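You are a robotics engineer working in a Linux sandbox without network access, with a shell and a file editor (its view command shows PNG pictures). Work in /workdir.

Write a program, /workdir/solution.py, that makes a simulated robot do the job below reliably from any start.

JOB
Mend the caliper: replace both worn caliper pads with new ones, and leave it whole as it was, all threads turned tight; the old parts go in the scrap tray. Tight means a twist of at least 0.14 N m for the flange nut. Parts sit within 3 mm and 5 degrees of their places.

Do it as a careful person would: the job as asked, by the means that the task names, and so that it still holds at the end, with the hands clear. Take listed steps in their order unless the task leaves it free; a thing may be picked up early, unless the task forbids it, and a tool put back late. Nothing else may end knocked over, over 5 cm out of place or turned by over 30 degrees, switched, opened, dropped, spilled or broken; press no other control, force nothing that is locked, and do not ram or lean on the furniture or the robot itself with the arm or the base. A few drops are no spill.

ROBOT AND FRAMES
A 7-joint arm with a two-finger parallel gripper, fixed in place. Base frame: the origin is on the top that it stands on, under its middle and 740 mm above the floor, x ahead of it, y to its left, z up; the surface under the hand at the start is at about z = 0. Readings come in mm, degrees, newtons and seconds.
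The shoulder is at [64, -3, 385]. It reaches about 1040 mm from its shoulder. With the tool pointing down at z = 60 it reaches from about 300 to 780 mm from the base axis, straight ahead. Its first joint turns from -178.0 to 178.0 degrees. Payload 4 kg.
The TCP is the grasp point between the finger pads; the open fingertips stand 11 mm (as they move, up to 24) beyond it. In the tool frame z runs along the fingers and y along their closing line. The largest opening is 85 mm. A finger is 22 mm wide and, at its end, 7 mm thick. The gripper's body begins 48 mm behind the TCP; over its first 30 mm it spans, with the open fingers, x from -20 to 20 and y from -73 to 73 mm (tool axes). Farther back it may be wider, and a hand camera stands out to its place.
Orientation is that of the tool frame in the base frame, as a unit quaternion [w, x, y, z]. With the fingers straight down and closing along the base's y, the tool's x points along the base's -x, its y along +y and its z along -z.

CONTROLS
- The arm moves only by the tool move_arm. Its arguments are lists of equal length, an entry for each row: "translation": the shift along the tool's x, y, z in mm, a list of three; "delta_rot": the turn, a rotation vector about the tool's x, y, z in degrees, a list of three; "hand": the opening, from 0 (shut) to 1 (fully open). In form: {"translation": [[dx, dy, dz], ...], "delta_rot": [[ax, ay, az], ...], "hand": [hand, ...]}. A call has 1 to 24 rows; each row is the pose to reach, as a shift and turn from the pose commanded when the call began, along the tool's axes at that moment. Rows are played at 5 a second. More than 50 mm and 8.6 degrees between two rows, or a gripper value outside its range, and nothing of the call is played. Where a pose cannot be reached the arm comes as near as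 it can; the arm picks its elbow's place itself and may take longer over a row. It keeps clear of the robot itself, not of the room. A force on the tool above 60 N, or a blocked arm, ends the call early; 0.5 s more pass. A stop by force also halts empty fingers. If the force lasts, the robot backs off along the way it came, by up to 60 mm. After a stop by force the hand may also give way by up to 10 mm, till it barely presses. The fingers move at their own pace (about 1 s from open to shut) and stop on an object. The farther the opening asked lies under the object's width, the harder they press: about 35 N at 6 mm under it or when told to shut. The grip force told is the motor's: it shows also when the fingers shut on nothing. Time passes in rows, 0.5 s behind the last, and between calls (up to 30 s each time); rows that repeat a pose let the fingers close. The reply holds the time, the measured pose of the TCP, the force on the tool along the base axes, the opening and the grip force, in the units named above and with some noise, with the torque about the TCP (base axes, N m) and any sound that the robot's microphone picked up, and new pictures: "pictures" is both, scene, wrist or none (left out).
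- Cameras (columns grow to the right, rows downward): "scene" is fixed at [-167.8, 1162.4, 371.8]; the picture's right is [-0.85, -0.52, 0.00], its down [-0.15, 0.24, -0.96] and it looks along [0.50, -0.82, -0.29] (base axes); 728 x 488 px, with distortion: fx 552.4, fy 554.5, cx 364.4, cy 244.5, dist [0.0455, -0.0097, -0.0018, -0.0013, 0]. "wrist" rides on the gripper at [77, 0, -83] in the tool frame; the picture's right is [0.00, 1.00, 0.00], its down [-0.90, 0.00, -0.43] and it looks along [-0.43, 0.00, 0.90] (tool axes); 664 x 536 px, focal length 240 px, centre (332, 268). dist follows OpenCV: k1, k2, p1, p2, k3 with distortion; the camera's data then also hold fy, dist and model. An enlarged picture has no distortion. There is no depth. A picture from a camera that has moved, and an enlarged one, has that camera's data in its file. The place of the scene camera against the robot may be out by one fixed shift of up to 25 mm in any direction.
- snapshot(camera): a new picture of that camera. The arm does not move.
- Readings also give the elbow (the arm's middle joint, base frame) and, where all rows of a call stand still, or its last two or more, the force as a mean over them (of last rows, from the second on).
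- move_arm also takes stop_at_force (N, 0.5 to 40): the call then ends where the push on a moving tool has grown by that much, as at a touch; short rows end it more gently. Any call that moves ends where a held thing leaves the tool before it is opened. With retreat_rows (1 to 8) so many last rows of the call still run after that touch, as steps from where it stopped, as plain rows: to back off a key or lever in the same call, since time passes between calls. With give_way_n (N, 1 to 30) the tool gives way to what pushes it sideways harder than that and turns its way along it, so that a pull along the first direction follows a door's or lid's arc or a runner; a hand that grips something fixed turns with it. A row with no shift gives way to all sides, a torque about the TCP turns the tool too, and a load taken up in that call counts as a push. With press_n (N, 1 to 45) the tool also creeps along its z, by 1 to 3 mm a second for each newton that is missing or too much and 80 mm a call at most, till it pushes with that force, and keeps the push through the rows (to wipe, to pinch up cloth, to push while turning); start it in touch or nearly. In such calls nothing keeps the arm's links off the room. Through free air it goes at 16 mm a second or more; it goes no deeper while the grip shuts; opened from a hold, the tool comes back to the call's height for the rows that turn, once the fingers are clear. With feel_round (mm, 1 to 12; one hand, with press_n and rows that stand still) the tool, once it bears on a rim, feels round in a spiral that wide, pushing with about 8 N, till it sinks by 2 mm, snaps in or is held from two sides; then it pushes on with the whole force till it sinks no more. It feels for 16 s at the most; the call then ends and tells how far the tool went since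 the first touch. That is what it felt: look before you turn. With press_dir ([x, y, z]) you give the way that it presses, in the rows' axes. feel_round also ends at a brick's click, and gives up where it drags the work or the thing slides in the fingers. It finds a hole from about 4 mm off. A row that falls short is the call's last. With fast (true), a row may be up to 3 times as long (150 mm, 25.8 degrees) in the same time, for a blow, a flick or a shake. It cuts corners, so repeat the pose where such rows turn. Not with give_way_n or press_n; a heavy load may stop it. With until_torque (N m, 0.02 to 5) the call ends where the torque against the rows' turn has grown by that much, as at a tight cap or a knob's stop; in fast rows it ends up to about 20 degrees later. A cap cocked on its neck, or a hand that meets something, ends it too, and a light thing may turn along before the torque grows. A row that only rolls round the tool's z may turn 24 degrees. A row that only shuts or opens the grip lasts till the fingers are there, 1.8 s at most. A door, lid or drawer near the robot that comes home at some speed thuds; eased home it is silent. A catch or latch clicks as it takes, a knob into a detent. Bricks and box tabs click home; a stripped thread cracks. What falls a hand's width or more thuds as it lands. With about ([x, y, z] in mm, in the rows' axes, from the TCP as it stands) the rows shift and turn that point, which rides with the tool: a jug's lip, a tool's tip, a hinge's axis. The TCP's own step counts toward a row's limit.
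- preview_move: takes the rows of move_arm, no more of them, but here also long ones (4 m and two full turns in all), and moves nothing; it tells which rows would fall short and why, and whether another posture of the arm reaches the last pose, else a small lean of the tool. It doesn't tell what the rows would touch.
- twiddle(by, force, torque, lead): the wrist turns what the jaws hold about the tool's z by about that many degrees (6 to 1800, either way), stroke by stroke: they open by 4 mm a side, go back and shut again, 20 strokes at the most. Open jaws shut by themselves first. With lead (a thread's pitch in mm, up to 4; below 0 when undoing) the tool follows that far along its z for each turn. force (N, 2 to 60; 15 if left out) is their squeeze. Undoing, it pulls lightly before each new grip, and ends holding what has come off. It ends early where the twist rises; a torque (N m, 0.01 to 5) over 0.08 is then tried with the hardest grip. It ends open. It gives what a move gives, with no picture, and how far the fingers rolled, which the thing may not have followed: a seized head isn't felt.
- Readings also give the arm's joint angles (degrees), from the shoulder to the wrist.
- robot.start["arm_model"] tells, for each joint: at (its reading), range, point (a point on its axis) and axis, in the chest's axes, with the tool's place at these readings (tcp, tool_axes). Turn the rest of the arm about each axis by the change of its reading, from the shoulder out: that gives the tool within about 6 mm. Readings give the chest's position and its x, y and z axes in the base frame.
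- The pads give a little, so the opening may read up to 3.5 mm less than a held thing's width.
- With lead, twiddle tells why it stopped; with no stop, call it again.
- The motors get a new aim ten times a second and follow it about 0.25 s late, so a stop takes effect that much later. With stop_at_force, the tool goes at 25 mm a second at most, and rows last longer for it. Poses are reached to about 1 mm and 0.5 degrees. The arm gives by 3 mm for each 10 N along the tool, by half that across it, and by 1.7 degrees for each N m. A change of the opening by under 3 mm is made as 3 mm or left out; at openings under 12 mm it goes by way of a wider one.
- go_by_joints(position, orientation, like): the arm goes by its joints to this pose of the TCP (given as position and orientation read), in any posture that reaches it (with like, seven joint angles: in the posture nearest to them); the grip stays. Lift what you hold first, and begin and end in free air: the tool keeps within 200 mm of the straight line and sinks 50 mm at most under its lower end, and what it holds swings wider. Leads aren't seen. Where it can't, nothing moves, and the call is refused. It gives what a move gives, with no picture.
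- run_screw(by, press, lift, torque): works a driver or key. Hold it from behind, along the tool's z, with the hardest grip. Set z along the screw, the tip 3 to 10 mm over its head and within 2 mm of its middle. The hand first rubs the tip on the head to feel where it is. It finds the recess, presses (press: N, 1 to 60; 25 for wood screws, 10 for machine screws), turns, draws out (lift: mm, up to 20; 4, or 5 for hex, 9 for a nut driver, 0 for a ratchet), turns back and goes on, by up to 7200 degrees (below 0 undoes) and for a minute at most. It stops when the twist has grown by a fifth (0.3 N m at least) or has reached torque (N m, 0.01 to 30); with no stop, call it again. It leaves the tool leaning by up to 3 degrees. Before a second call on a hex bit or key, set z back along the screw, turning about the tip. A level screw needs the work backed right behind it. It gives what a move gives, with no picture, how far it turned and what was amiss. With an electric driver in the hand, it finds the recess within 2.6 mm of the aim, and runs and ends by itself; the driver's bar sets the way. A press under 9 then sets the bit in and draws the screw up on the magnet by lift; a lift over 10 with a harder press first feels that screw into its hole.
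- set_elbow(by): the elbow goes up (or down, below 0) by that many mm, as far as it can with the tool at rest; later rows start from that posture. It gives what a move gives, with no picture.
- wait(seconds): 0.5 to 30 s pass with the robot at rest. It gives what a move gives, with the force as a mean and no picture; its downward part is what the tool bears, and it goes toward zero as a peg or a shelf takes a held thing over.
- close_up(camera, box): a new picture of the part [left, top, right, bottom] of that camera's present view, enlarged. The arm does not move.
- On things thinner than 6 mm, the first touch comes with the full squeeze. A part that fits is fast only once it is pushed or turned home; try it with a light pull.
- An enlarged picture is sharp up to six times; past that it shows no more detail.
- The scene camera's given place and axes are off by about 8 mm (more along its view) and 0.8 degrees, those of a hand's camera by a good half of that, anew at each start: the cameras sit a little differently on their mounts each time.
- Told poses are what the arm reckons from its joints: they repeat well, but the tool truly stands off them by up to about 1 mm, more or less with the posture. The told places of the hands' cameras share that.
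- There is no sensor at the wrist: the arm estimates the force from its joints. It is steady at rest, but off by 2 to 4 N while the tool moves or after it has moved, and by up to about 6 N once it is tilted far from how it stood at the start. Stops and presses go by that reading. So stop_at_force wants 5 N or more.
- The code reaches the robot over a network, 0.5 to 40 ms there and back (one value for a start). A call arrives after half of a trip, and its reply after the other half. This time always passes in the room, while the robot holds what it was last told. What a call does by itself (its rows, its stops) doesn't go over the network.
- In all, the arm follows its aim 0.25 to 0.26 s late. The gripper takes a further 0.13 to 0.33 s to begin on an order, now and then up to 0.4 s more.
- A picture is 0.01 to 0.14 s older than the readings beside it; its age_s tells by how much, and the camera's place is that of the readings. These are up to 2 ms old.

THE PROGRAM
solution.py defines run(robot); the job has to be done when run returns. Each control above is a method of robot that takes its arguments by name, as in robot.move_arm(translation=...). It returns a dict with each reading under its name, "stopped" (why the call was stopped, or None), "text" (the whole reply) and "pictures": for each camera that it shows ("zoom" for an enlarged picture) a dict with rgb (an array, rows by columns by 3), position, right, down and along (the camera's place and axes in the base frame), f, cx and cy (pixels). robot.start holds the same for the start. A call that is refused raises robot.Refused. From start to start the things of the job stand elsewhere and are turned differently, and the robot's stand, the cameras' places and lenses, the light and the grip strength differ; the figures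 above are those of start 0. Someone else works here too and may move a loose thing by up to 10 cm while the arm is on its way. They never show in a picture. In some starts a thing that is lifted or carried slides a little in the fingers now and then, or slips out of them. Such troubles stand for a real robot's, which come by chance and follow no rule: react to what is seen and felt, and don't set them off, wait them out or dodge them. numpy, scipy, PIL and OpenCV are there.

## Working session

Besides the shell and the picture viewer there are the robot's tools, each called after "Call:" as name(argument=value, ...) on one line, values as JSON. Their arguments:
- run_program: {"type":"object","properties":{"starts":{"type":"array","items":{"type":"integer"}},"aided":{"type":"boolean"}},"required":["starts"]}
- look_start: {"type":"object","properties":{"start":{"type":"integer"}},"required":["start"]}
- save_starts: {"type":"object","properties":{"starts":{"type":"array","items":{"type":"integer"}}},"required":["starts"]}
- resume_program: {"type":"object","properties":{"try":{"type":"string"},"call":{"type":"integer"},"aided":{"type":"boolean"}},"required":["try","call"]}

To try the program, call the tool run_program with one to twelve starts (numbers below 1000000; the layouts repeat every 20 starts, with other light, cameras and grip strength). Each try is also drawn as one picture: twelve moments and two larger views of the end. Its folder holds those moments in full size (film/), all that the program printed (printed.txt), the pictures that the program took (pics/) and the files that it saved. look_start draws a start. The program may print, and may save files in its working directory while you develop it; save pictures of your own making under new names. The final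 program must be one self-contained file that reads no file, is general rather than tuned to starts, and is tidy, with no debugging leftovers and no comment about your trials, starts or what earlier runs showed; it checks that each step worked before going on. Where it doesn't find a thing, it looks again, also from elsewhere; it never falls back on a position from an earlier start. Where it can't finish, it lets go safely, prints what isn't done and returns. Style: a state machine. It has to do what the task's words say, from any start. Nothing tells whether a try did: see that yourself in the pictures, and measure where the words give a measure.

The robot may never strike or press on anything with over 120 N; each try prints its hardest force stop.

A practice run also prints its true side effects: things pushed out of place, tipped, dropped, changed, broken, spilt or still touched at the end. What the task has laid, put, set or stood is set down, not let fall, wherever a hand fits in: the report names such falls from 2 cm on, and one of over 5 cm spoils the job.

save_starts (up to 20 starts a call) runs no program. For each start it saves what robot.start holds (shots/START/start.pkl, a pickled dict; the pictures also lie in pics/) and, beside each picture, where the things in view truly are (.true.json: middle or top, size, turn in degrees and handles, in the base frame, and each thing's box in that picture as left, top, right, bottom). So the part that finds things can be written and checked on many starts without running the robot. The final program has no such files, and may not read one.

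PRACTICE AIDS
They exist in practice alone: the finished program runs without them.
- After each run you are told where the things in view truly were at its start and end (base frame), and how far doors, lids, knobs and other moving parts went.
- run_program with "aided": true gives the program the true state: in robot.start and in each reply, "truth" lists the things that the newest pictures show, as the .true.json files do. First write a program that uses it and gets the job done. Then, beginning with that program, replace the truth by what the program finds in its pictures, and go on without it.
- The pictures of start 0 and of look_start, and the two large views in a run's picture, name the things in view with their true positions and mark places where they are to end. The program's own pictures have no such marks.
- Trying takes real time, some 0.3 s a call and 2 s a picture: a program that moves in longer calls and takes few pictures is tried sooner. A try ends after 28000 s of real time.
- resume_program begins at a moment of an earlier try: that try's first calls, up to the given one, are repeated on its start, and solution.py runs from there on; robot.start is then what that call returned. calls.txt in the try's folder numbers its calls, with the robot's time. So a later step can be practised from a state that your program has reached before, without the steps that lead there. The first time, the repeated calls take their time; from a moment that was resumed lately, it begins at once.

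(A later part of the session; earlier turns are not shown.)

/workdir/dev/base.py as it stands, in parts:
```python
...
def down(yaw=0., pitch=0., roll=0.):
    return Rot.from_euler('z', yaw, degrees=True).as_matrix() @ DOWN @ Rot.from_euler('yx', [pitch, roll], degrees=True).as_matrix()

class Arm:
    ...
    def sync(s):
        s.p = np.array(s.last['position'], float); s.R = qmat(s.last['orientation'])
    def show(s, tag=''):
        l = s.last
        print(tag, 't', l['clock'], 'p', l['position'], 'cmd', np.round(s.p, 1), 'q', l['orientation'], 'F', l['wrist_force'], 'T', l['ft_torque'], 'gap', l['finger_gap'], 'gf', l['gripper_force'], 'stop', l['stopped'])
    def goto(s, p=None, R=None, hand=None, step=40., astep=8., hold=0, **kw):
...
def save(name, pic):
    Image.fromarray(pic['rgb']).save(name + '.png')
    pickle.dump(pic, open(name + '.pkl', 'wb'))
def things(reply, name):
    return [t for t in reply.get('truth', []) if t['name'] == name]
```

Call:
run_program(starts=[0], aided=true)

```text
start 0: the program ran to its end; ended at 15 s after 16 calls; force stops 0; side effects: none; picture: runs/002_start0/film.png
truly, at the start (base frame, mm): pad retainer middle [275.0, 480.0, 92.0], turned -90.0 degrees; new caliper pad middle [236.0, 250.0, 45.0], turned -90.0 degrees; new caliper pad middle [311.0, 250.0, 45.0], turned -90.0 degrees; flange nut middle [275.0, 550.0, 104.0], turned -90.0 degrees; flange nut middle [275.0, 410.0, 104.0], turned -90.0 degrees; worn caliper pad middle [256.0, 480.0, 73.0], turned -90.0 degrees; worn caliper pad middle [294.0, 480.0, 73.0], turned 90.0 degrees; scrap top [275.0, 730.0, 16.0], turned -90.0 degrees; brake caliper middle [275.0, 480.0, 63.0], turned -90.0 degrees; caliper board middle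 [305.0, 480.0, 13.0], turned -90.0 degrees; caliper leaflet middle [568.0, 471.0, 133.0], turned -90.0 degrees
truly, at the end (base frame, mm): pad retainer middle [275.0, 480.0, 92.0], turned -90.0 degrees; new caliper pad middle [236.0, 250.0, 45.0], turned -90.0 degrees; new caliper pad middle [311.0, 250.0, 45.0], turned -90.0 degrees; flange nut middle [275.0, 550.0, 104.0], turned -90.0 degrees; flange nut middle [275.0, 410.0, 104.0], turned -90.0 degrees; worn caliper pad middle [256.0, 480.0, 73.0], turned -90.0 degrees; worn caliper pad middle [294.0, 480.0, 73.0], turned 90.0 degrees; scrap top [275.0, 730.0, 16.0], turned -90.0 degrees; brake caliper middle [275.0, 480.0, 63.0], turned -90.0 degrees; caliper board middle [305.0, 480.0, 13.0], turned -90.0 degrees; caliper leaflet middle [568.0, 471.0, 133.0], turned -90.0 degrees; scrap tray middle [275.0, 730.0, 27.0], turned -90.0 degrees; blue shorts middle [295.0, -24.0, 33.0], its own corners (two of the hem, then the upper outer ends) [[287.0, -76.0, 1.0], [404.0, -71.0, 1.0], [418.0, 37.0, 3.0], [269.0, 64.0, 3.0]], the middle of its top edge [374.0, -8.0, 1.0], 18% lying open
74.0, 164.0], 'yaw': -90.0}, {'name': 'brake caliper', 'centre': [275.0, 480.0, 63.0], 'size': [200.0, 120.0, 102.0], 'yaw': -90.0, 'tilt': 0, 'foot_top_z': [12.0, 114.0]}, {'name': 'caliper board', 'centre': [305.0, 480.0, 13.0], 'size': [720.0, 280.0, 26.0], 'yaw': -90.0, 'tilt': 0, 'foot_top_z': [0.0, 26.0]}, {'name': 'caliper leaflet', 'centre': [568.0, 471.0, 133.0], 'size': [420.0, 193.0, 265.0], 'yaw': -90.0, 'tilt': 0, 'foot_top_z': [0.0, 265.0]}]
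2.24 times; it has an f, cx and cy of its own
{'position': array([-167.8, 1162.4,  371.8]), 'right': array([-0.8523, -0.5231,  0.    ]), 'down': array([-0.1495,  0.2435, -0.9583]), 'along': array([ 0.5013, -0.8167, -0.2858]), 'f': 1237.1, 'cx': 705.5, 'cy': 243.4, 'age_s': 0.049} (485, 728, 3)
 t 2.0 p [300.0, 479.8, 199.7] cmd [300. 480. 200.] q [0.0, 0.0, 1.0, 0.0] F [2.4, -0.6, -3.6] T [0.03, 0.03, -0.06] gap 85.3 gf 0.1 stop None
clock: 2.0
position: [300.0, 479.8, 199.7]
orientation: [0.0, 0.0, 1.0, 0.0]
wrist_force: [2.4, -0.6, -3.6]
mean force: [2.31, -0.24, -3.45]
ft_torque: [0.03, 0.03, -0.06]
finger_gap: 85.3
gripper_force: 0.1
joint angles: [60.2, 42.6, -5.3, 83.9, 4.5, 53.7, 113.3]
elbow: [206.2, 244.0, 695.1]
joints allow a turn about the tool's z of: [340.0, -100.0]
chest position: [0.0, -0.0, 384.9]
chest axes: [[1.0, 0.0, 0.0], [0.0, 1.0, 0.0], [0.0, 0.0, 1.0]]
{'position': array([223.4, 480.6, 283.4]), 'right': array([-2.e-04,  1.e+00,  8.e-04]), 'down': array([ 9.027e-01, -2.000e-04,  4.304e-01]), 'along': array([ 4.304e-01,  9.000e-04, -9.027e-01]), 'f': 602.8, 'cx': 332.0, 'cy': 476.8, 'age_s': 0.031} (536, 664, 3)
 t 3.5 p [299.5, 480.0, 150.1] cmd [300. 480. 150.] q [0.0, 0.0, 1.0, 0.0] F [2.4, -0.4, -1.6] T [-0.04, 0.21, 0.1] gap 85.3 gf 0.1 stop None
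 t 4.9 p [229.7, 479.4, 150.6] cmd [230. 480. 150.] q [0.0, 0.0, 1.0, 0.0] F [1.9, 0.9, -2.1] T [-0.13, 0.23, -0.04] gap 85.3 gf 0.1 stop None
 t 7.0 p [379.5, 479.8, 330.0] cmd [380. 480. 330.] q [0.129, 0.001, 0.992, 0.001] F [1.7, -1.1, -0.8] T [0.07, 0.07, -0.08] gap 85.3 gf 0.1 stop None
 t 9.7 p [274.9, 249.9, 160.0] cmd [275. 250. 160.] q [0.001, 0.0, 1.0, 0.001] F [3.4, -1.1, -1.4] T [0.05, 0.3, 0.29] gap 85.3 gf 0.0 stop None
 t 13.1 p [275.3, 280.0, 160.5] cmd [275. 280. 160.] q [0.001, 0.708, -0.707, 0.001] F [1.8, -2.9, -1.2] T [0.27, 0.14, -0.15] gap 85.3 gf 0.0 stop None
 t 14.6 p [274.4, 399.8, 160.0] cmd [275. 400. 160.] q [-0.001, -0.707, 0.707, -0.001] F [2.0, -0.6, 0.0] T [0.04, 0.11, 0.01] gap 85.3 gf 0.1 stop None
```

```bash
cd /workdir; ls -R runs/002_start0; cat runs/002_start0/calls.txt
```

```text
runs/002_start0:
calls.txt
film
film.png
pics
printed.txt
solution.py

runs/002_start0/film:
00_0s.png
01_0s.png
02_7s.png
03_7s.png
04_7s.png
05_7s.png
06_13s.png
07_13s.png
08_13s.png
09_13s.png
10_15s.png
11_15s.png

runs/002_start0/pics:
000_scene.json
000_scene.png
000_wrist.json
000_wrist.png
001_zoom.json
001_zoom.png
002_zoom.json
002_zoom.png
003_wrist.json
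003_wrist.png
004_zoom.json
004_zoom.png
005_wrist.json
005_wrist.png
006_zoom.json
006_zoom.png
007_wrist.json
007_wrist.png
008_zoom.json
008_zoom.png
009_wrist.json
009_wrist.png
011_zoom.json
011_zoom.png
012_wrist.json
012_wrist.png
013_zoom.json
013_zoom.png
014_wrist.json
014_wrist.png
016_zoom.json
016_zoom.png
017_wrist.json
017_wrist.png
018_zoom.json
018_zoom.png
1 0.1 s close_up
2 0.1 s close_up
3 2.0 s move_arm
4 2.1 s close_up
5 3.5 s move_arm
6 3.5 s close_up
7 4.9 s move_arm
8 4.9 s close_up
9 7.0 s move_arm
10 7.1 s close_up
11 9.7 s move_arm
12 9.7 s close_up
13 13.1 s move_arm
14 13.1 s close_up
15 14.6 s move_arm
16 14.7 s close_up
```

View /workdir/runs/002_start0/pics/001_zoom.png

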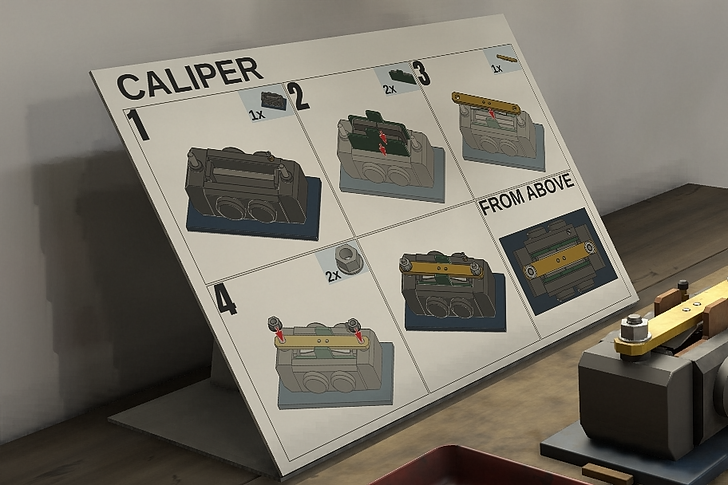

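View /workdir/runs/002_start0/pics/002_zoom.png

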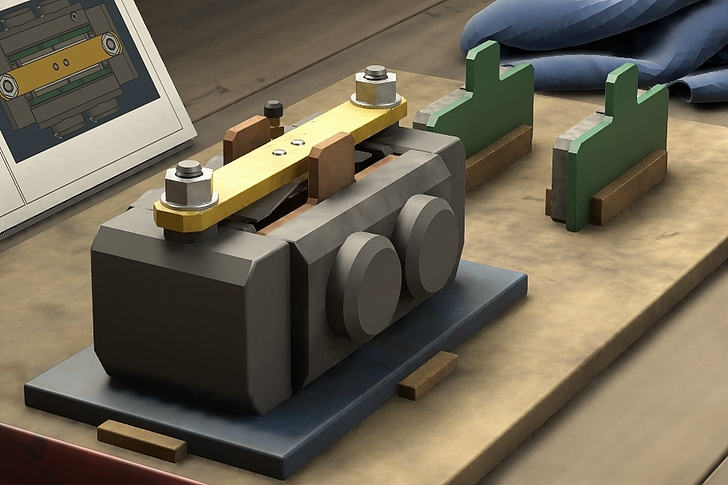

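View /workdir/runs/002_start0/pics/006_zoom.png

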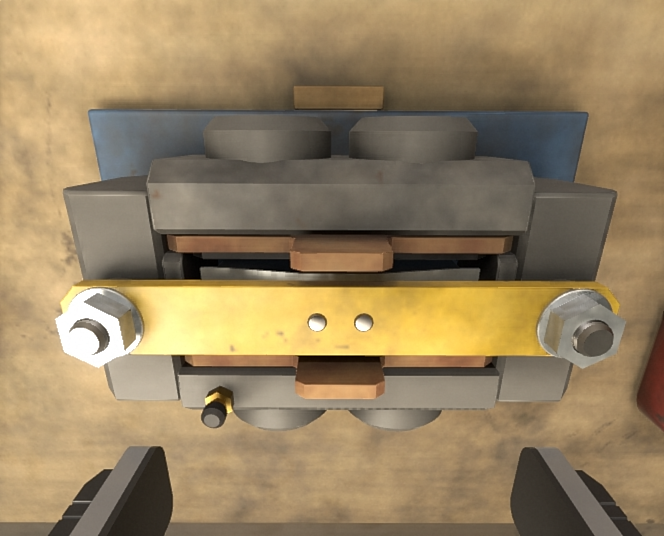

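View /workdir/runs/002_start0/pics/008_zoom.png

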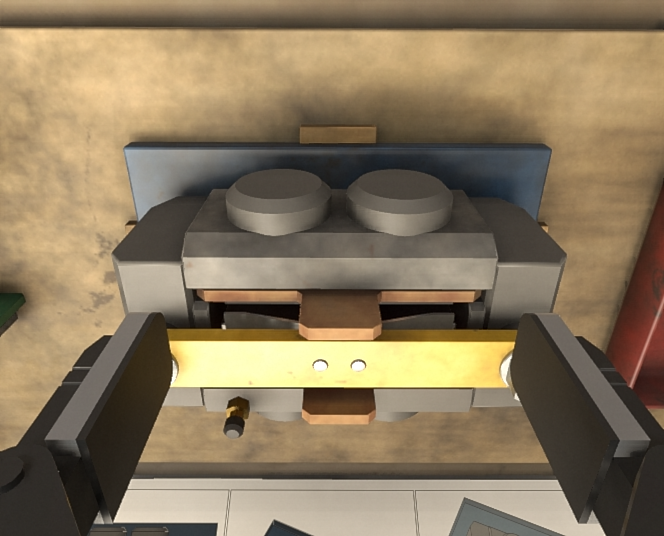

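View /workdir/runs/002_start0/pics/013_zoom.png

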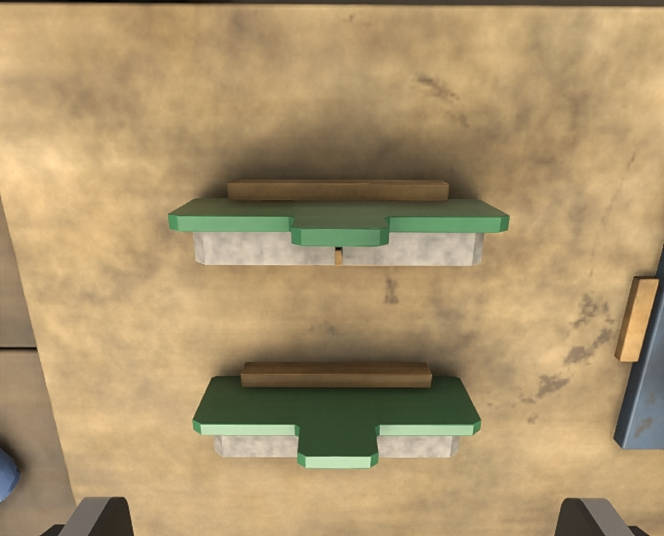

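View /workdir/runs/002_start0/pics/016_zoom.png

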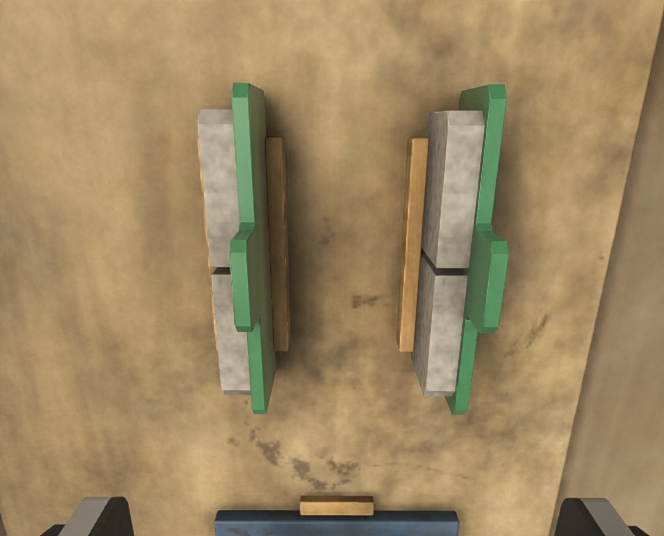

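View /workdir/runs/002_start0/pics/018_zoom.png

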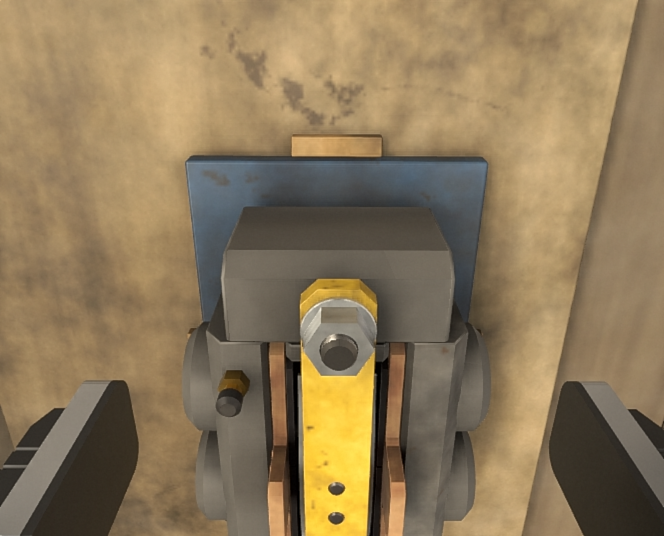

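```bash
cd /workdir; cat > dev/e2.py <<'EOF'
def run(robot):
    a = Arm(robot)
    a.goto([385,330,120], down(90)); a.show()
    for g in (0, 17, 30, 50):
        a.goto([385,330,48], down(90), hand=g/85, hold=5); a.show('g%d'%g)
        z = robot.close_up(camera='wrist', box=[200,220,464,433])
        a.goto([385,330,20], step=2, stop_at_force=6); a.show('touch')
        a.last=robot.wait(seconds=0.6); a.show('wait')
        a.goto([385,330,60]); a.show()
    a.goto([385,330,170], hand=32/85)
    a.goto([275,410,170], down(90))
    a.goto([275,410,126], down(90), step=10, hold=2, pictures='wrist'); a.show('at nut')
    z = robot.close_up(camera='wrist', box=[232,260,432,421])
    z = robot.close_up(camera='scene', box=[330,215,430,282])
    a.goto(hand=0.1, hold=4, pictures='wrist'); a.show('gripped')
    z = robot.close_up(camera='wrist', box=[232,260,432,421])
    for i in range(4):
        a.last = robot.twiddle(by=-720, lead=-1.5, force=30); print(a.last['text']); a.sync()
        z = robot.close_up(camera='wrist', box=[232,260,432,421])
        z = robot.close_up(camera='scene', box=[330,215,430,282]); print(things(z,'flange nut'))
        if a.last['gripper_force']>3: break
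EOF
cat dev/base.py dev/e2.py > solution.py
```

```text
(no output)
```

Call:
run_program(starts=[0], aided=true)

```text
start 0: the program ran to its end; ended at 264 s after 40 calls; force stops 0; side effects: pc nut is still touched; picture: runs/003_start0/film.png
truly, at the start (base frame, mm): pad retainer middle [275.0, 480.0, 92.0], turned -90.0 degrees; new caliper pad middle [236.0, 250.0, 45.0], turned -90.0 degrees; new caliper pad middle [311.0, 250.0, 45.0], turned -90.0 degrees; flange nut middle [275.0, 550.0, 104.0], turned -90.0 degrees; flange nut middle [275.0, 410.0, 104.0], turned -90.0 degrees; worn caliper pad middle [256.0, 480.0, 73.0], turned -90.0 degrees; worn caliper pad middle [294.0, 480.0, 73.0], turned 90.0 degrees; scrap top [275.0, 730.0, 16.0], turned -90.0 degrees; brake caliper middle [275.0, 480.0, 63.0], turned -90.0 degrees; caliper board middle [305.0, 480.0, 13.0], turned -90.0 degrees; caliper leaflet middle [568.0, 471.0, 133.0], turned -90.0 degrees
truly, at the end (base frame, mm): pad retainer middle [275.0, 480.0, 92.0], turned -90.0 degrees; new caliper pad middle [236.0, 250.0, 45.0], turned -90.0 degrees; new caliper pad middle [311.0, 250.0, 45.0], turned -90.0 degrees; flange nut middle [275.0, 550.0, 104.0], turned -90.0 degrees; flange nut middle [275.0, 410.0, 119.0], turned 59.0 degrees; worn caliper pad middle [256.0, 480.0, 73.0], turned -90.0 degrees; worn caliper pad middle [294.0, 480.0, 73.0], turned 90.0 degrees; scrap top [275.0, 730.0, 16.0], turned -90.0 degrees; brake caliper middle [275.0, 480.0, 63.0], turned -90.0 degrees; caliper board middle [305.0, 480.0, 13.0], turned -90.0 degrees; caliper leaflet middle [568.0, 471.0, 133.0], turned -90.0 degrees; scrap tray middle [275.0,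 730.0, 27.0], turned -90.0 degrees; blue shorts middle [295.0, -24.0, 33.0], its own corners (two of the hem, then the upper outer ends) [[287.0, -76.0, 1.0], [404.0, -71.0, 1.0], [418.0, 37.0, 3.0], [269.0, 64.0, 3.0]], the middle of its top edge [374.0, -8.0, 1.0], 18% lying open
]
fingers rolled: -720.0
strokes: 5
[{'name': 'flange nut', 'centre': [275.0, 550.0, 104.0], 'size': [22.0, 22.0, 11.0], 'yaw': -90.0, 'tilt': 0, 'foot_top_z': [99.0, 110.0]}, {'name': 'flange nut', 'centre': [275.0, 410.0, 107.0], 'size': [22.0, 22.0, 11.0], 'yaw': -92.0, 'tilt': 0, 'foot_top_z': [102.0, 113.0]}]
clock: 173.0
position: [275.0, 409.0, 131.8]
orientation: [0.003, -0.703, 0.711, 0.005]
wrist_force: [1.0, -0.6, -2.0]
mean force: [0.99, -0.54, -2.04]
ft_torque: [-0.04, -0.05, -0.05]
finger_gap: 29.6
gripper_force: 0.0
joint angles: [28.0, 58.7, -58.4, 102.1, 60.4, 56.3, 157.3]
elbow: [379.0, 160.0, 608.0]
chest position: [0.0, -0.0, 384.9]
chest axes: [[1.0, 0.0, 0.0], [0.0, 1.0, 0.0], [0.0, 0.0, 1.0]]
fingers rolled: -720.0
strokes: 5
[{'name': 'flange nut', 'centre': [275.0, 550.0, 104.0], 'size': [22.0, 22.0, 11.0], 'yaw': -90.0, 'tilt': 0, 'foot_top_z': [99.0, 110.0]}, {'name': 'flange nut', 'centre': [275.0, 410.0, 110.0], 'size': [22.0, 22.0, 11.0], 'yaw': -94.0, 'tilt': 0, 'foot_top_z': [105.0, 116.0]}]
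clock: 244.3
position: [274.9, 410.0, 134.5]
orientation: [0.004, -0.704, 0.71, 0.007]
wrist_force: [1.4, -1.9, -0.8]
mean force: [1.4, -1.95, -0.76]
ft_torque: [0.22, 0.02, -0.01]
finger_gap: 29.9
gripper_force: 0.0
joint angles: [27.7, 58.6, -58.9, 102.0, 60.3, 56.5, 157.6]
elbow: [378.9, 158.0, 609.1]
chest position: [0.0, -0.0, 384.9]
chest axes: [[1.0, 0.0, 0.0], [0.0, 1.0, 0.0], [0.0, 0.0, 1.0]]
fingers rolled: -720.0
strokes: 5
[{'name': 'flange nut', 'centre': [275.0, 550.0, 104.0], 'size': [22.0, 22.0, 11.0], 'yaw': -90.0, 'tilt': 0, 'foot_top_z': [99.0, 110.0]}, {'name': 'flange nut', 'centre': [275.0, 410.0, 113.0], 'size': [22.0, 22.0, 11.0], 'yaw': -121.0, 'tilt': 0, 'foot_top_z': [108.0, 119.0]}]
clock: 263.7
position: [274.5, 409.5, 140.5]
orientation: [0.005, -0.703, 0.711, 0.007]
wrist_force: [1.4, -2.3, -2.6]
ft_torque: [0.24, 0.15, 0.09]
finger_gap: 16.7
gripper_force: 35.0
joint angles: [27.4, 57.9, -59.4, 102.1, 59.8, 56.8, 157.6]
elbow: [378.1, 155.1, 613.1]
chest position: [0.0, -0.0, 384.9]
chest axes: [[1.0, 0.0, 0.0], [0.0, 1.0, 0.0], [0.0, 0.0, 1.0]]
fingers rolled: -180.0
strokes: 2
stopped: it has come off its thread and is still held
[{'name': 'flange nut', 'centre': [275.0, 550.0, 104.0], 'size': [22.0, 22.0, 11.0], 'yaw': -90.0, 'tilt': 0, 'foot_top_z': [99.0, 110.0]}, {'name': 'flange nut', 'centre': [275.0, 410.0, 119.0], 'size': [22.0, 22.0, 11.0], 'yaw': 59.0, 'tilt': 2, 'foot_top_z': [113.0, 125.0]}]
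```

```bash
cd /workdir; head -c 3800 runs/003_start0/printed.txt; ls runs/003_start0/pics/*.png; cat > dev/mont.py <<'EOF'
import sys
from PIL import Image, ImageDraw
def mont(files, out, cols=3, scale=1.0):
    ims=[Image.open(f).convert('RGB') for f in files]
    w=int(max(i.size[0] for i in ims)*scale); h=int(max(i.size[1] for i in ims)*scale)
    rows=(len(ims)+cols-1)//cols
    M=Image.new('RGB',(w*cols,h*rows))
    for k,im in enumerate(ims):
        im=im.resize((int(im.size[0]*scale),int(im.size[1]*scale)),Image.LANCZOS)
        ImageDraw.Draw(im).text((4,4),files[k].split('/')[-1],fill=(255,0,255))
        M.paste(im,(k%cols*w,k//cols*h))
    M.save(out)
if __name__=='__main__':
    mont(sys.argv[3:], '/tmp/m.png', int(sys.argv[1]), float(sys.argv[2]))
EOF
python3 dev/mont.py 4 0.7 runs/003_start0/pics/*zoom.png
```

```text
 t 3.1 p [385.2, 330.2, 120.0] cmd [385. 330. 120.] q [0.001, -0.707, 0.708, 0.001] F [3.0, 0.5, -1.5] T [-0.13, 0.31, 0.09] gap 85.3 gf 0.1 stop None
g0 t 5.0 p [384.9, 329.5, 48.0] cmd [385. 330.  48.] q [0.0, -0.707, 0.708, 0.001] F [1.6, 2.4, -2.8] T [-0.42, 0.19, 0.0] gap 0.0 gf 28.5 stop None
touch t 7.2 p [384.6, 330.2, 35.7] cmd [384.6 330.2  35.7] q [0.0, -0.707, 0.708, 0.001] F [1.1, -1.4, 0.2] T [0.09, 0.09, -0.02] gap 0.0 gf 24.6 stop stopped in row 8: the force on the tool changed by as much as was asked; the commanded pose now lies on the row's line, as far along as the tool got
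wait t 8.3 p [384.6, 330.2, 35.7] cmd [384.6 330.2  35.7] q [0.0, -0.707, 0.708, 0.001] F [1.0, -1.2, -0.1] T [0.13, 0.11, -0.01] gap 0.0 gf 28.8 stop None
 t 9.0 p [385.4, 329.4, 60.8] cmd [385. 330.  60.] q [0.001, -0.707, 0.708, 0.001] F [2.6, 0.4, -2.9] T [-0.01, 0.18, -0.19] gap 0.0 gf 28.0 stop None
g17 t 10.8 p [384.9, 329.9, 48.5] cmd [385. 330.  48.] q [0.001, -0.707, 0.708, 0.001] F [2.3, 0.4, -2.9] T [-0.1, 0.09, 0.06] gap 16.7 gf 0.0 stop None
touch t 12.9 p [385.2, 329.6, 36.2] cmd [385.2 329.6  36.2] q [0.0, -0.707, 0.708, 0.0] F [0.8, -2.1, -0.5] T [0.22, -0.05, 0.0] gap 16.7 gf 0.0 stop stopped in row 8: the force on the tool changed by as much as was asked; the commanded pose now lies on the row's line, as far along as the tool got
wait t 14.1 p [385.2, 329.6, 36.2] cmd [385.2 329.6  36.2] q [0.001, -0.707, 0.708, 0.001] F [0.8, -2.2, -0.8] T [0.22, -0.04, 0.02] gap 16.7 gf 0.0 stop None
 t 14.8 p [384.9, 329.6, 60.2] cmd [385. 330.  60.] q [0.001, -0.707, 0.708, 0.0] F [2.1, -2.6, -2.3] T [0.29, 0.09, -0.08] gap 16.7 gf 0.1 stop None
g30 t 16.6 p [385.1, 329.8, 48.0] cmd [385. 330.  48.] q [-0.001, 0.709, -0.705, 0.0] F [3.1, 0.4, -2.2] T [-0.22, 0.3, 0.04] gap 29.9 gf 0.1 stop None
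touch t 18.7 p [384.9, 330.1, 35.7] cmd [384.9 330.1  35.7] q [0.0, 0.709, -0.705, 0.0] F [2.6, 0.5, 1.2] T [-0.15, 0.23, 0.14] gap 29.9 gf 0.1 stop stopped in row 8: the force on the tool changed by as much as was asked; the commanded pose now lies on the row's line, as far along as the tool got
wait t 19.9 p [384.9, 330.1, 35.7] cmd [384.9 330.1  35.7] q [0.0, 0.709, -0.705, -0.001] F [2.4, 0.6, 0.9] T [-0.16, 0.21, 0.13] gap 29.9 gf 0.1 stop None
 t 20.6 p [385.1, 330.1, 59.9] cmd [385. 330.  60.] q [-0.001, 0.71, -0.705, 0.0] F [2.9, -1.5, -3.8] T [0.11, 0.22, -0.09] gap 29.9 gf 0.0 stop None
g50 t 22.4 p [384.9, 330.1, 47.5] cmd [385. 330.  48.] q [0.001, -0.706, 0.708, 0.0] F [3.7, -0.6, -2.7] T [0.11, 0.39, -0.01] gap 50.0 gf 0.1 stop None
touch t 24.9 p [385.1, 330.0, 32.9] cmd [385.1 330.   32.9] q [0.001, -0.706, 0.708, 0.001] F [2.0, 0.4, -1.3] T [-0.23, 0.2, -0.18] gap 50.0 gf 0.6 stop stopped in row 10: the force on the tool changed by as much as was asked; the commanded pose now lies on the row's line, as far along as the tool got
wait t 26.1 p [385.1, 330.0, 32.9] cmd [385.1 330.   32.9] q [0.001, -0.706, 0.708, 0.001] F [1.8, 0.1, -1.5] T [-0.22, 0.21, -0.18] gap 50.0 gf 0.2 stop None
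 t 26.8 p [385.1, 330.0, 60.0] cmd [385. 330.  60.] q [0.002, -0.706, 0.708, 0.0] F [1.8, -0.3, -3.6] T [-0.08, 0.09, -0.02] gap 50.0 gf 0.0 stop None
at nut t 31.3 p [275.0, 410.3, 125.0] cmd [275. 410. 126.] q [-0.003, -0.706, 0.708, -0.001] F [2.0, -0.2, -3.8] T [0.01, 0.09, -0.02] gap 32.0 gf 0.0 stop None
gripped t 33.6 p [275.0, 410.3, 125.1] cmd [275. 410. 126.] q [-0.003, -0.706, 0.708, -0.001] F [2.1, -0.1, -3.4] T [0.03, 0.07, 0.01] gap 19.7 gf 35.0 stop None
clock: 103.1
position: [274.8, 410.1, 128.5]
orientation: [0.003, -0.703, 0.711, -0.001]
wrist_force: [3.0, -2.0, -3.3]
mean force: [3.12, -2.06, -3.32]
ft_torque: [0.35, 0.43, 0.08]
finger_gap: 29.6
gripper_force: 0.1
joint angles: [28.8, 59.1, -58.0, 101.7, 61.0, 56.7, 156.6]
elbow: runs/003_start0/pics/000_scene.png
runs/003_start0/pics/000_wrist.png
runs/003_start0/pics/004_zoom.png
runs/003_start0/pics/010_zoom.png
runs/003_start0/pics/016_zoom.png
runs/003_start0/pics/022_zoom.png
runs/003_start0/pics/029_wrist.png
runs/003_start0/pics/030_zoom.png
runs/003_start0/pics/031_zoom.png
runs/003_start0/pics/032_wrist.png
runs/003_start0/pics/034_zoom.png
runs/003_start0/pics/037_zoom.png
runs/003_start0/pics/038_zoom.png
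runs/003_start0/pics/041_zoom.png
runs/003_start0/pics/042_zoom.png
runs/003_start0/pics/045_zoom.png
runs/003_start0/pics/046_zoom.png
runs/003_start0/pics/049_zoom.png
runs/003_start0/pics/050_zoom.png
```

View /tmp/m.png

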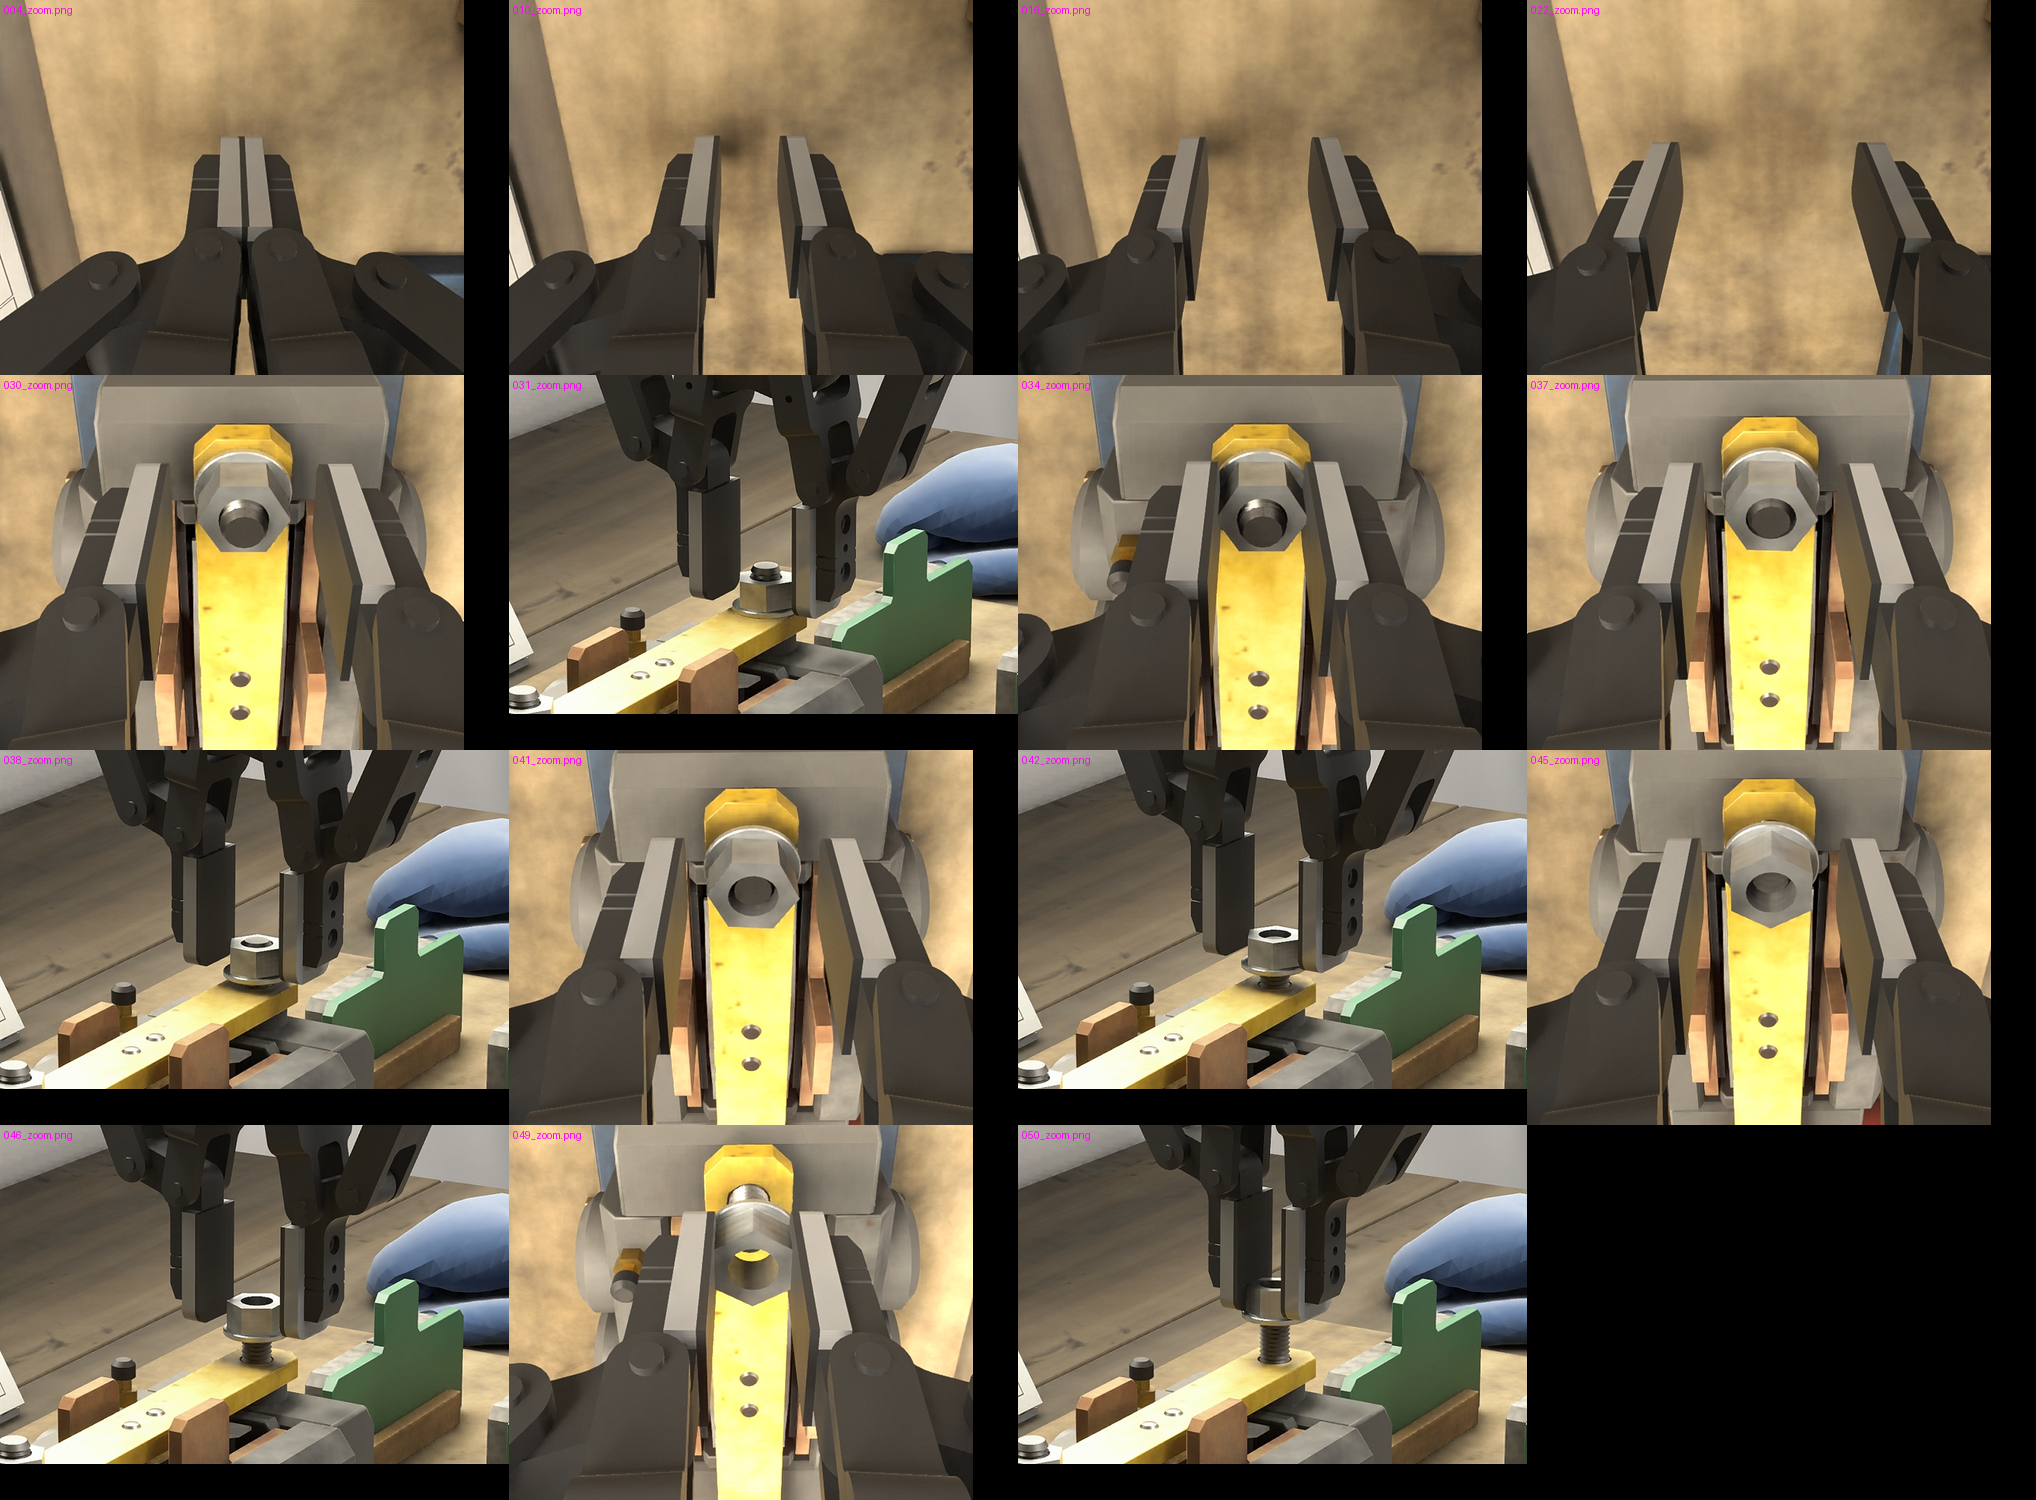

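```bash
cd /workdir; cat > dev/e3.py <<'EOF'
def run(robot):
    a = Arm(robot); a.hand=0.1
    a.goto([275,410,170], down(90), step=15); a.show()
    a.goto([385,330,170]); a.goto([385,330,50]); 
    a.goto([385,330,30], step=2, stop_at_force=6); a.show('touch')
    a.goto(hand=32/85, hold=2); a.goto([385,330,100], pictures='wrist')
    a.goto([385,330,170]); a.goto([275,550,170], down(60))
    a.goto([275,550,126], step=10, hold=2); a.show('at nut')
    for i in range(4):
        a.last = robot.twiddle(by=-1800, lead=-1.5, force=30); print(a.last['text']); a.sync()
        if a.last['gripper_force']>3: break
    a.hand=0.1
    a.goto([275,550,170], step=15); a.show()
    a.goto([385,380,170], down(90)); a.goto([385,380,50]); 
    a.goto([385,380,30], step=2, stop_at_force=6); a.show('touch')
    a.goto(hand=40/85, hold=2); a.goto([385,380,100], pictures='wrist')
    a.goto([385,380,170]); a.goto([275,445,170], down(90), hold=2)
    z = robot.close_up(camera='wrist', box=[232,200,432,361])
    a.goto([275,445,116], step=10, hold=2, stop_at_force=8); a.show('at ret')
    z = robot.close_up(camera='wrist', box=[232,260,432,421])
    a.goto(hand=0.1, hold=4); a.show('gripped')
    a.goto([275,445,170], step=5, hold=3, stop_at_force=15); a.show('lifted')
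    z = robot.close_up(camera='wrist', box=[200,200,464,413])
    z = robot.close_up(camera='scene', box=[300,210,430,300]); print(z['truth'])
    a.goto([395,500,170]); a.goto([395,500,55]); 
    a.goto([395,500,30], step=2, stop_at_force=6); a.show('touch')
    a.goto(hand=40/85, hold=2); a.goto([395,500,120], pictures='wrist')
    z = robot.close_up(camera='wrist', box=[200,200,464,413]); print(z['truth'])
    a.goto([395,500,170]); a.goto([350,480,140], down(0), hand=1, hold=2)
    z = robot.close_up(camera='wrist', box=[150,0,514,294])
    z = robot.close_up(camera='wrist', box=[150,200,514,494])
    z = robot.close_up(camera='scene', box=[290,240,420,330])
EOF
cat dev/base.py dev/e3.py > solution.py; tail -3 runs/003_start0/calls.txt
```

```text
38 263.7 s twiddle
39 263.8 s close_up
40 263.8 s close_up
```

Call:
resume_program(try="003_start0", call=40, aided=true)

```text
start 0: the program ran to its end; ended at 518 s after 38 calls; force stops 0; side effects: none; picture: runs/004_start0/film.png
truly, at the start (base frame, mm): pad retainer middle [275.0, 480.0, 92.0], turned -90.0 degrees; new caliper pad middle [236.0, 250.0, 45.0], turned -90.0 degrees; new caliper pad middle [311.0, 250.0, 45.0], turned -90.0 degrees; flange nut middle [275.0, 550.0, 104.0], turned -90.0 degrees; flange nut middle [275.0, 410.0, 104.0], turned -90.0 degrees; worn caliper pad middle [256.0, 480.0, 73.0], turned -90.0 degrees; worn caliper pad middle [294.0, 480.0, 73.0], turned 90.0 degrees; scrap top [275.0, 730.0, 16.0], turned -90.0 degrees; brake caliper middle [275.0, 480.0, 63.0], turned -90.0 degrees; caliper board middle [305.0, 480.0, 13.0], turned -90.0 degrees; caliper leaflet middle [568.0, 471.0, 133.0], turned -90.0 degrees
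truly, at the end (base frame, mm): pad retainer middle [397.0, 536.0, 19.0], turned -90.0 degrees; new caliper pad middle [236.0, 250.0, 45.0], turned -90.0 degrees; new caliper pad middle [311.0, 250.0, 45.0], turned -90.0 degrees; flange nut middle [386.0, 380.0, 18.0], turned -60.0 degrees; flange nut middle [385.0, 330.0, 18.0], turned 60.0 degrees; worn caliper pad middle [256.0, 480.0, 73.0], turned -90.0 degrees; worn caliper pad middle [294.0, 480.0, 73.0], turned 90.0 degrees; scrap top [275.0, 730.0, 16.0], turned -90.0 degrees; brake caliper middle [275.0, 480.0, 63.0], turned -90.0 degrees; caliper board middle [305.0, 480.0, 13.0], turned -90.0 degrees; caliper leaflet middle [568.0, 471.0, 133.0], turned -90.0 degrees; scrap tray middle [275.0, 730.0, 27.0], turned -90.0 degrees
liper', 'centre': [275.0, 480.0, 63.0], 'size': [200.0, 120.0, 102.0], 'yaw': -90.0, 'tilt': 0, 'foot_top_z': [12.0, 114.0]}, {'name': 'caliper board', 'centre': [305.0, 480.0, 13.0], 'size': [720.0, 280.0, 26.0], 'yaw': -90.0, 'tilt': 0, 'foot_top_z': [0.0, 26.0]}, {'name': 'caliper leaflet', 'centre': [568.0, 471.0, 133.0], 'size': [420.0, 193.0, 265.0], 'yaw': -90.0, 'tilt': 0, 'foot_top_z': [0.0, 265.0]}, {'name': 'scrap tray', 'centre': [275.0, 730.0, 27.0], 'size': [180.0, 170.0, 30.0], 'yaw': -90.0, 'tilt': 0, 'foot_top_z': [12.0, 42.0]}]
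touch t 511.2 p [394.8, 500.3, 50.6] cmd [394.8 500.3  50.6] q [-0.002, 0.707, -0.707, -0.001] F [2.3, 0.1, -0.2] T [-0.28, 0.24, 0.11] gap 8.8 gf 0.1 stop stopped in row 5: the force on the tool changed by as much as was asked; the commanded pose now lies on the row's line, as far along as the tool got
[{'name': 'pad retainer', 'centre': [397.0, 536.0, 19.0], 'size': [166.0, 26.0, 14.0], 'yaw': -90.0, 'tilt': 0, 'foot_top_z': [12.0, 26.0]}, {'name': 'new caliper pad', 'centre': [236.0, 250.0, 45.0], 'size': [110.0, 16.0, 66.0], 'yaw': -90.0, 'tilt': 0, 'foot_top_z': [12.0, 78.0]}, {'name': 'new caliper pad', 'centre': [311.0, 250.0, 45.0], 'size': [110.0, 16.0, 66.0], 'yaw': -90.0, 'tilt': 0, 'foot_top_z': [12.0, 78.0]}, {'name': 'flange nut', 'centre': [386.0, 380.0, 18.0], 'size': [22.0, 22.0, 11.0], 'yaw': -60.0, 'tilt': 0, 'foot_top_z': [12.0, 23.0]}, {'name': 'flange nut', 'centre': [385.0, 330.0, 18.0], 'size': [22.0, 22.0, 11.0], 'yaw': 60.0, 'tilt': 0, 'foot_top_z': [12.0, 23.0]}, {'name': 'worn caliper pad', 'centre': [256.0, 480.0, 73.0], 'size': [110.0, 8.0, 66.0], 'yaw': -90.0, 'tilt': 0, 'foot_top_z': [40.0, 106.0]}, {'name': 'worn caliper pad', 'centre': [294.0, 480.0, 73.0], 'size': [110.0, 8.0, 66.0], 'yaw': 90.0, 'tilt': 0, 'foot_top_z': [40.0, 106.0]}, {'name': 'scrap', 'top': [275.0, 730.0, 16.0], 'size': [174.0, 164.0], 'yaw': -90.0}, {'name': 'brake caliper', 'centre': [275.0, 480.0, 63.0], 'size': [200.0, 120.0, 102.0], 'yaw': -90.0, 'tilt': 0, 'foot_top_z': [12.0, 114.0]}, {'name': 'caliper board', 'centre': [305.0, 480.0, 13.0], 'size': [720.0, 280.0, 26.0], 'yaw': -90.0, 'tilt': 0, 'foot_top_z': [0.0, 26.0]}, {'name': 'caliper leaflet', 'centre': [568.0, 471.0, 133.0], 'size': [420.0, 193.0, 265.0], 'yaw': -90.0, 'tilt': 0, 'foot_top_z': [0.0, 265.0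]}, {'name': 'scrap tray', 'centre': [275.0, 730.0, 27.0], 'size': [180.0, 170.0, 30.0], 'yaw': -90.0, 'tilt': 0, 'foot_top_z': [12.0, 42.0]}]
```

```bash
cd /workdir; cut -c1-260 runs/004_start0/printed.txt | grep -v -E '^(chest|elbow|joint|orient|mean|\[)'; ls runs/004_start0/pics/*.png;  python3 dev/mont.py 3 0.9 $(ls runs/004_start0/pics/*zoom.png | tail -8)
```

```text
 t 264.8 p [275.7, 409.5, 170.1] cmd [275. 410. 170.] q [0.002, 0.708, -0.706, -0.002] F [-0.2, -1.2, -1.7] T [0.06, -0.2, 0.09] gap 16.7 gf 35.2 stop None
touch t 269.6 p [385.1, 329.6, 38.7] cmd [385.1 329.6  38.7] q [0.0, 0.708, -0.706, 0.0] F [2.3, 0.3, -1.5] T [-0.09, 0.27, 0.22] gap 16.7 gf 35.0 stop stopped in row 9: the force on the tool changed by as much as was asked; the commanded pose now lies on the 
at nut t 276.9 p [275.5, 549.9, 126.0] cmd [275. 550. 126.] q [0.0, -0.5, 0.866, 0.0] F [2.6, -2.3, -1.4] T [0.25, 0.18, 0.1] gap 32.0 gf 0.1 stop None
clock: 347.3
position: [274.9, 550.0, 128.9]
wrist_force: [3.8, 0.4, -3.4]
ft_torque: [-0.11, 0.44, 0.05]
finger_gap: 25.8
gripper_force: 0.1
fingers rolled: -740.0
strokes: 5
clock: 417.9
position: [275.1, 549.0, 132.4]
wrist_force: [1.0, -0.4, -3.7]
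ft_torque: [-0.05, 0.16, 0.03]
finger_gap: 25.8
gripper_force: 0.1
fingers rolled: -720.0
strokes: 5
clock: 486.4
position: [274.5, 548.9, 140.3]
wrist_force: [1.5, -1.6, -2.8]
ft_torque: [0.02, 0.16, -0.12]
finger_gap: 16.7
gripper_force: 34.5
fingers rolled: -720.0
strokes: 5
stopped: it has come off its thread and is still held
 t 487.3 p [275.3, 550.2, 170.0] cmd [275. 550. 170.] q [-0.002, -0.634, 0.773, 0.006] F [4.9, -0.9, -2.8] T [0.02, 0.54, 0.09] gap 16.7 gf 35.0 stop None
touch t 492.5 p [385.0, 380.5, 39.4] cmd [385.  380.5  39.4] q [0.001, 0.708, -0.706, -0.001] F [0.9, -0.9, -1.5] T [0.11, -0.03, 0.16] gap 16.7 gf 34.1 stop stopped in row 8: the force on the tool changed by as much as was asked; the commanded pose now lies o
at ret t 501.2 p [275.3, 444.7, 117.0] cmd [275. 445. 116.] q [-0.001, 0.707, -0.707, 0.002] F [2.8, -2.1, 3.5] T [-0.06, 0.19, -0.03] gap 40.5 gf 0.1 stop None
gripped t 503.4 p [275.1, 444.6, 115.8] cmd [275. 445. 116.] q [-0.001, 0.707, -0.707, 0.002] F [2.0, -0.9, 0.2] T [0.2, 0.25, 0.11] gap 22.1 gf 35.0 stop None
lifted t 506.7 p [275.3, 444.2, 169.5] cmd [275. 445. 170.] q [-0.001, 0.707, -0.707, 0.0] F [2.3, 0.6, -2.7] T [-0.34, 0.28, 0.13] gap 22.1 gf 35.2 stop None
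touch t 511.2 p [394.8, 500.3, 50.6] cmd [394.8 500.3  50.6] q [-0.002, 0.707, -0.707, -0.001] F [2.3, 0.1, -0.2] T [-0.28, 0.24, 0.11] gap 8.8 gf 0.1 stop stopped in row 5: the force on the tool changed by as much as was asked; the commanded pose now lies on 
runs/004_start0/pics/051_zoom.png
runs/004_start0/pics/057_wrist.png
runs/004_start0/pics/072_wrist.png
runs/004_start0/pics/075_zoom.png
runs/004_start0/pics/077_zoom.png
runs/004_start0/pics/080_zoom.png
runs/004_start0/pics/081_zoom.png
runs/004_start0/pics/087_wrist.png
runs/004_start0/pics/088_zoom.png
runs/004_start0/pics/091_zoom.png
runs/004_start0/pics/092_zoom.png
runs/004_start0/pics/093_zoom.png
```

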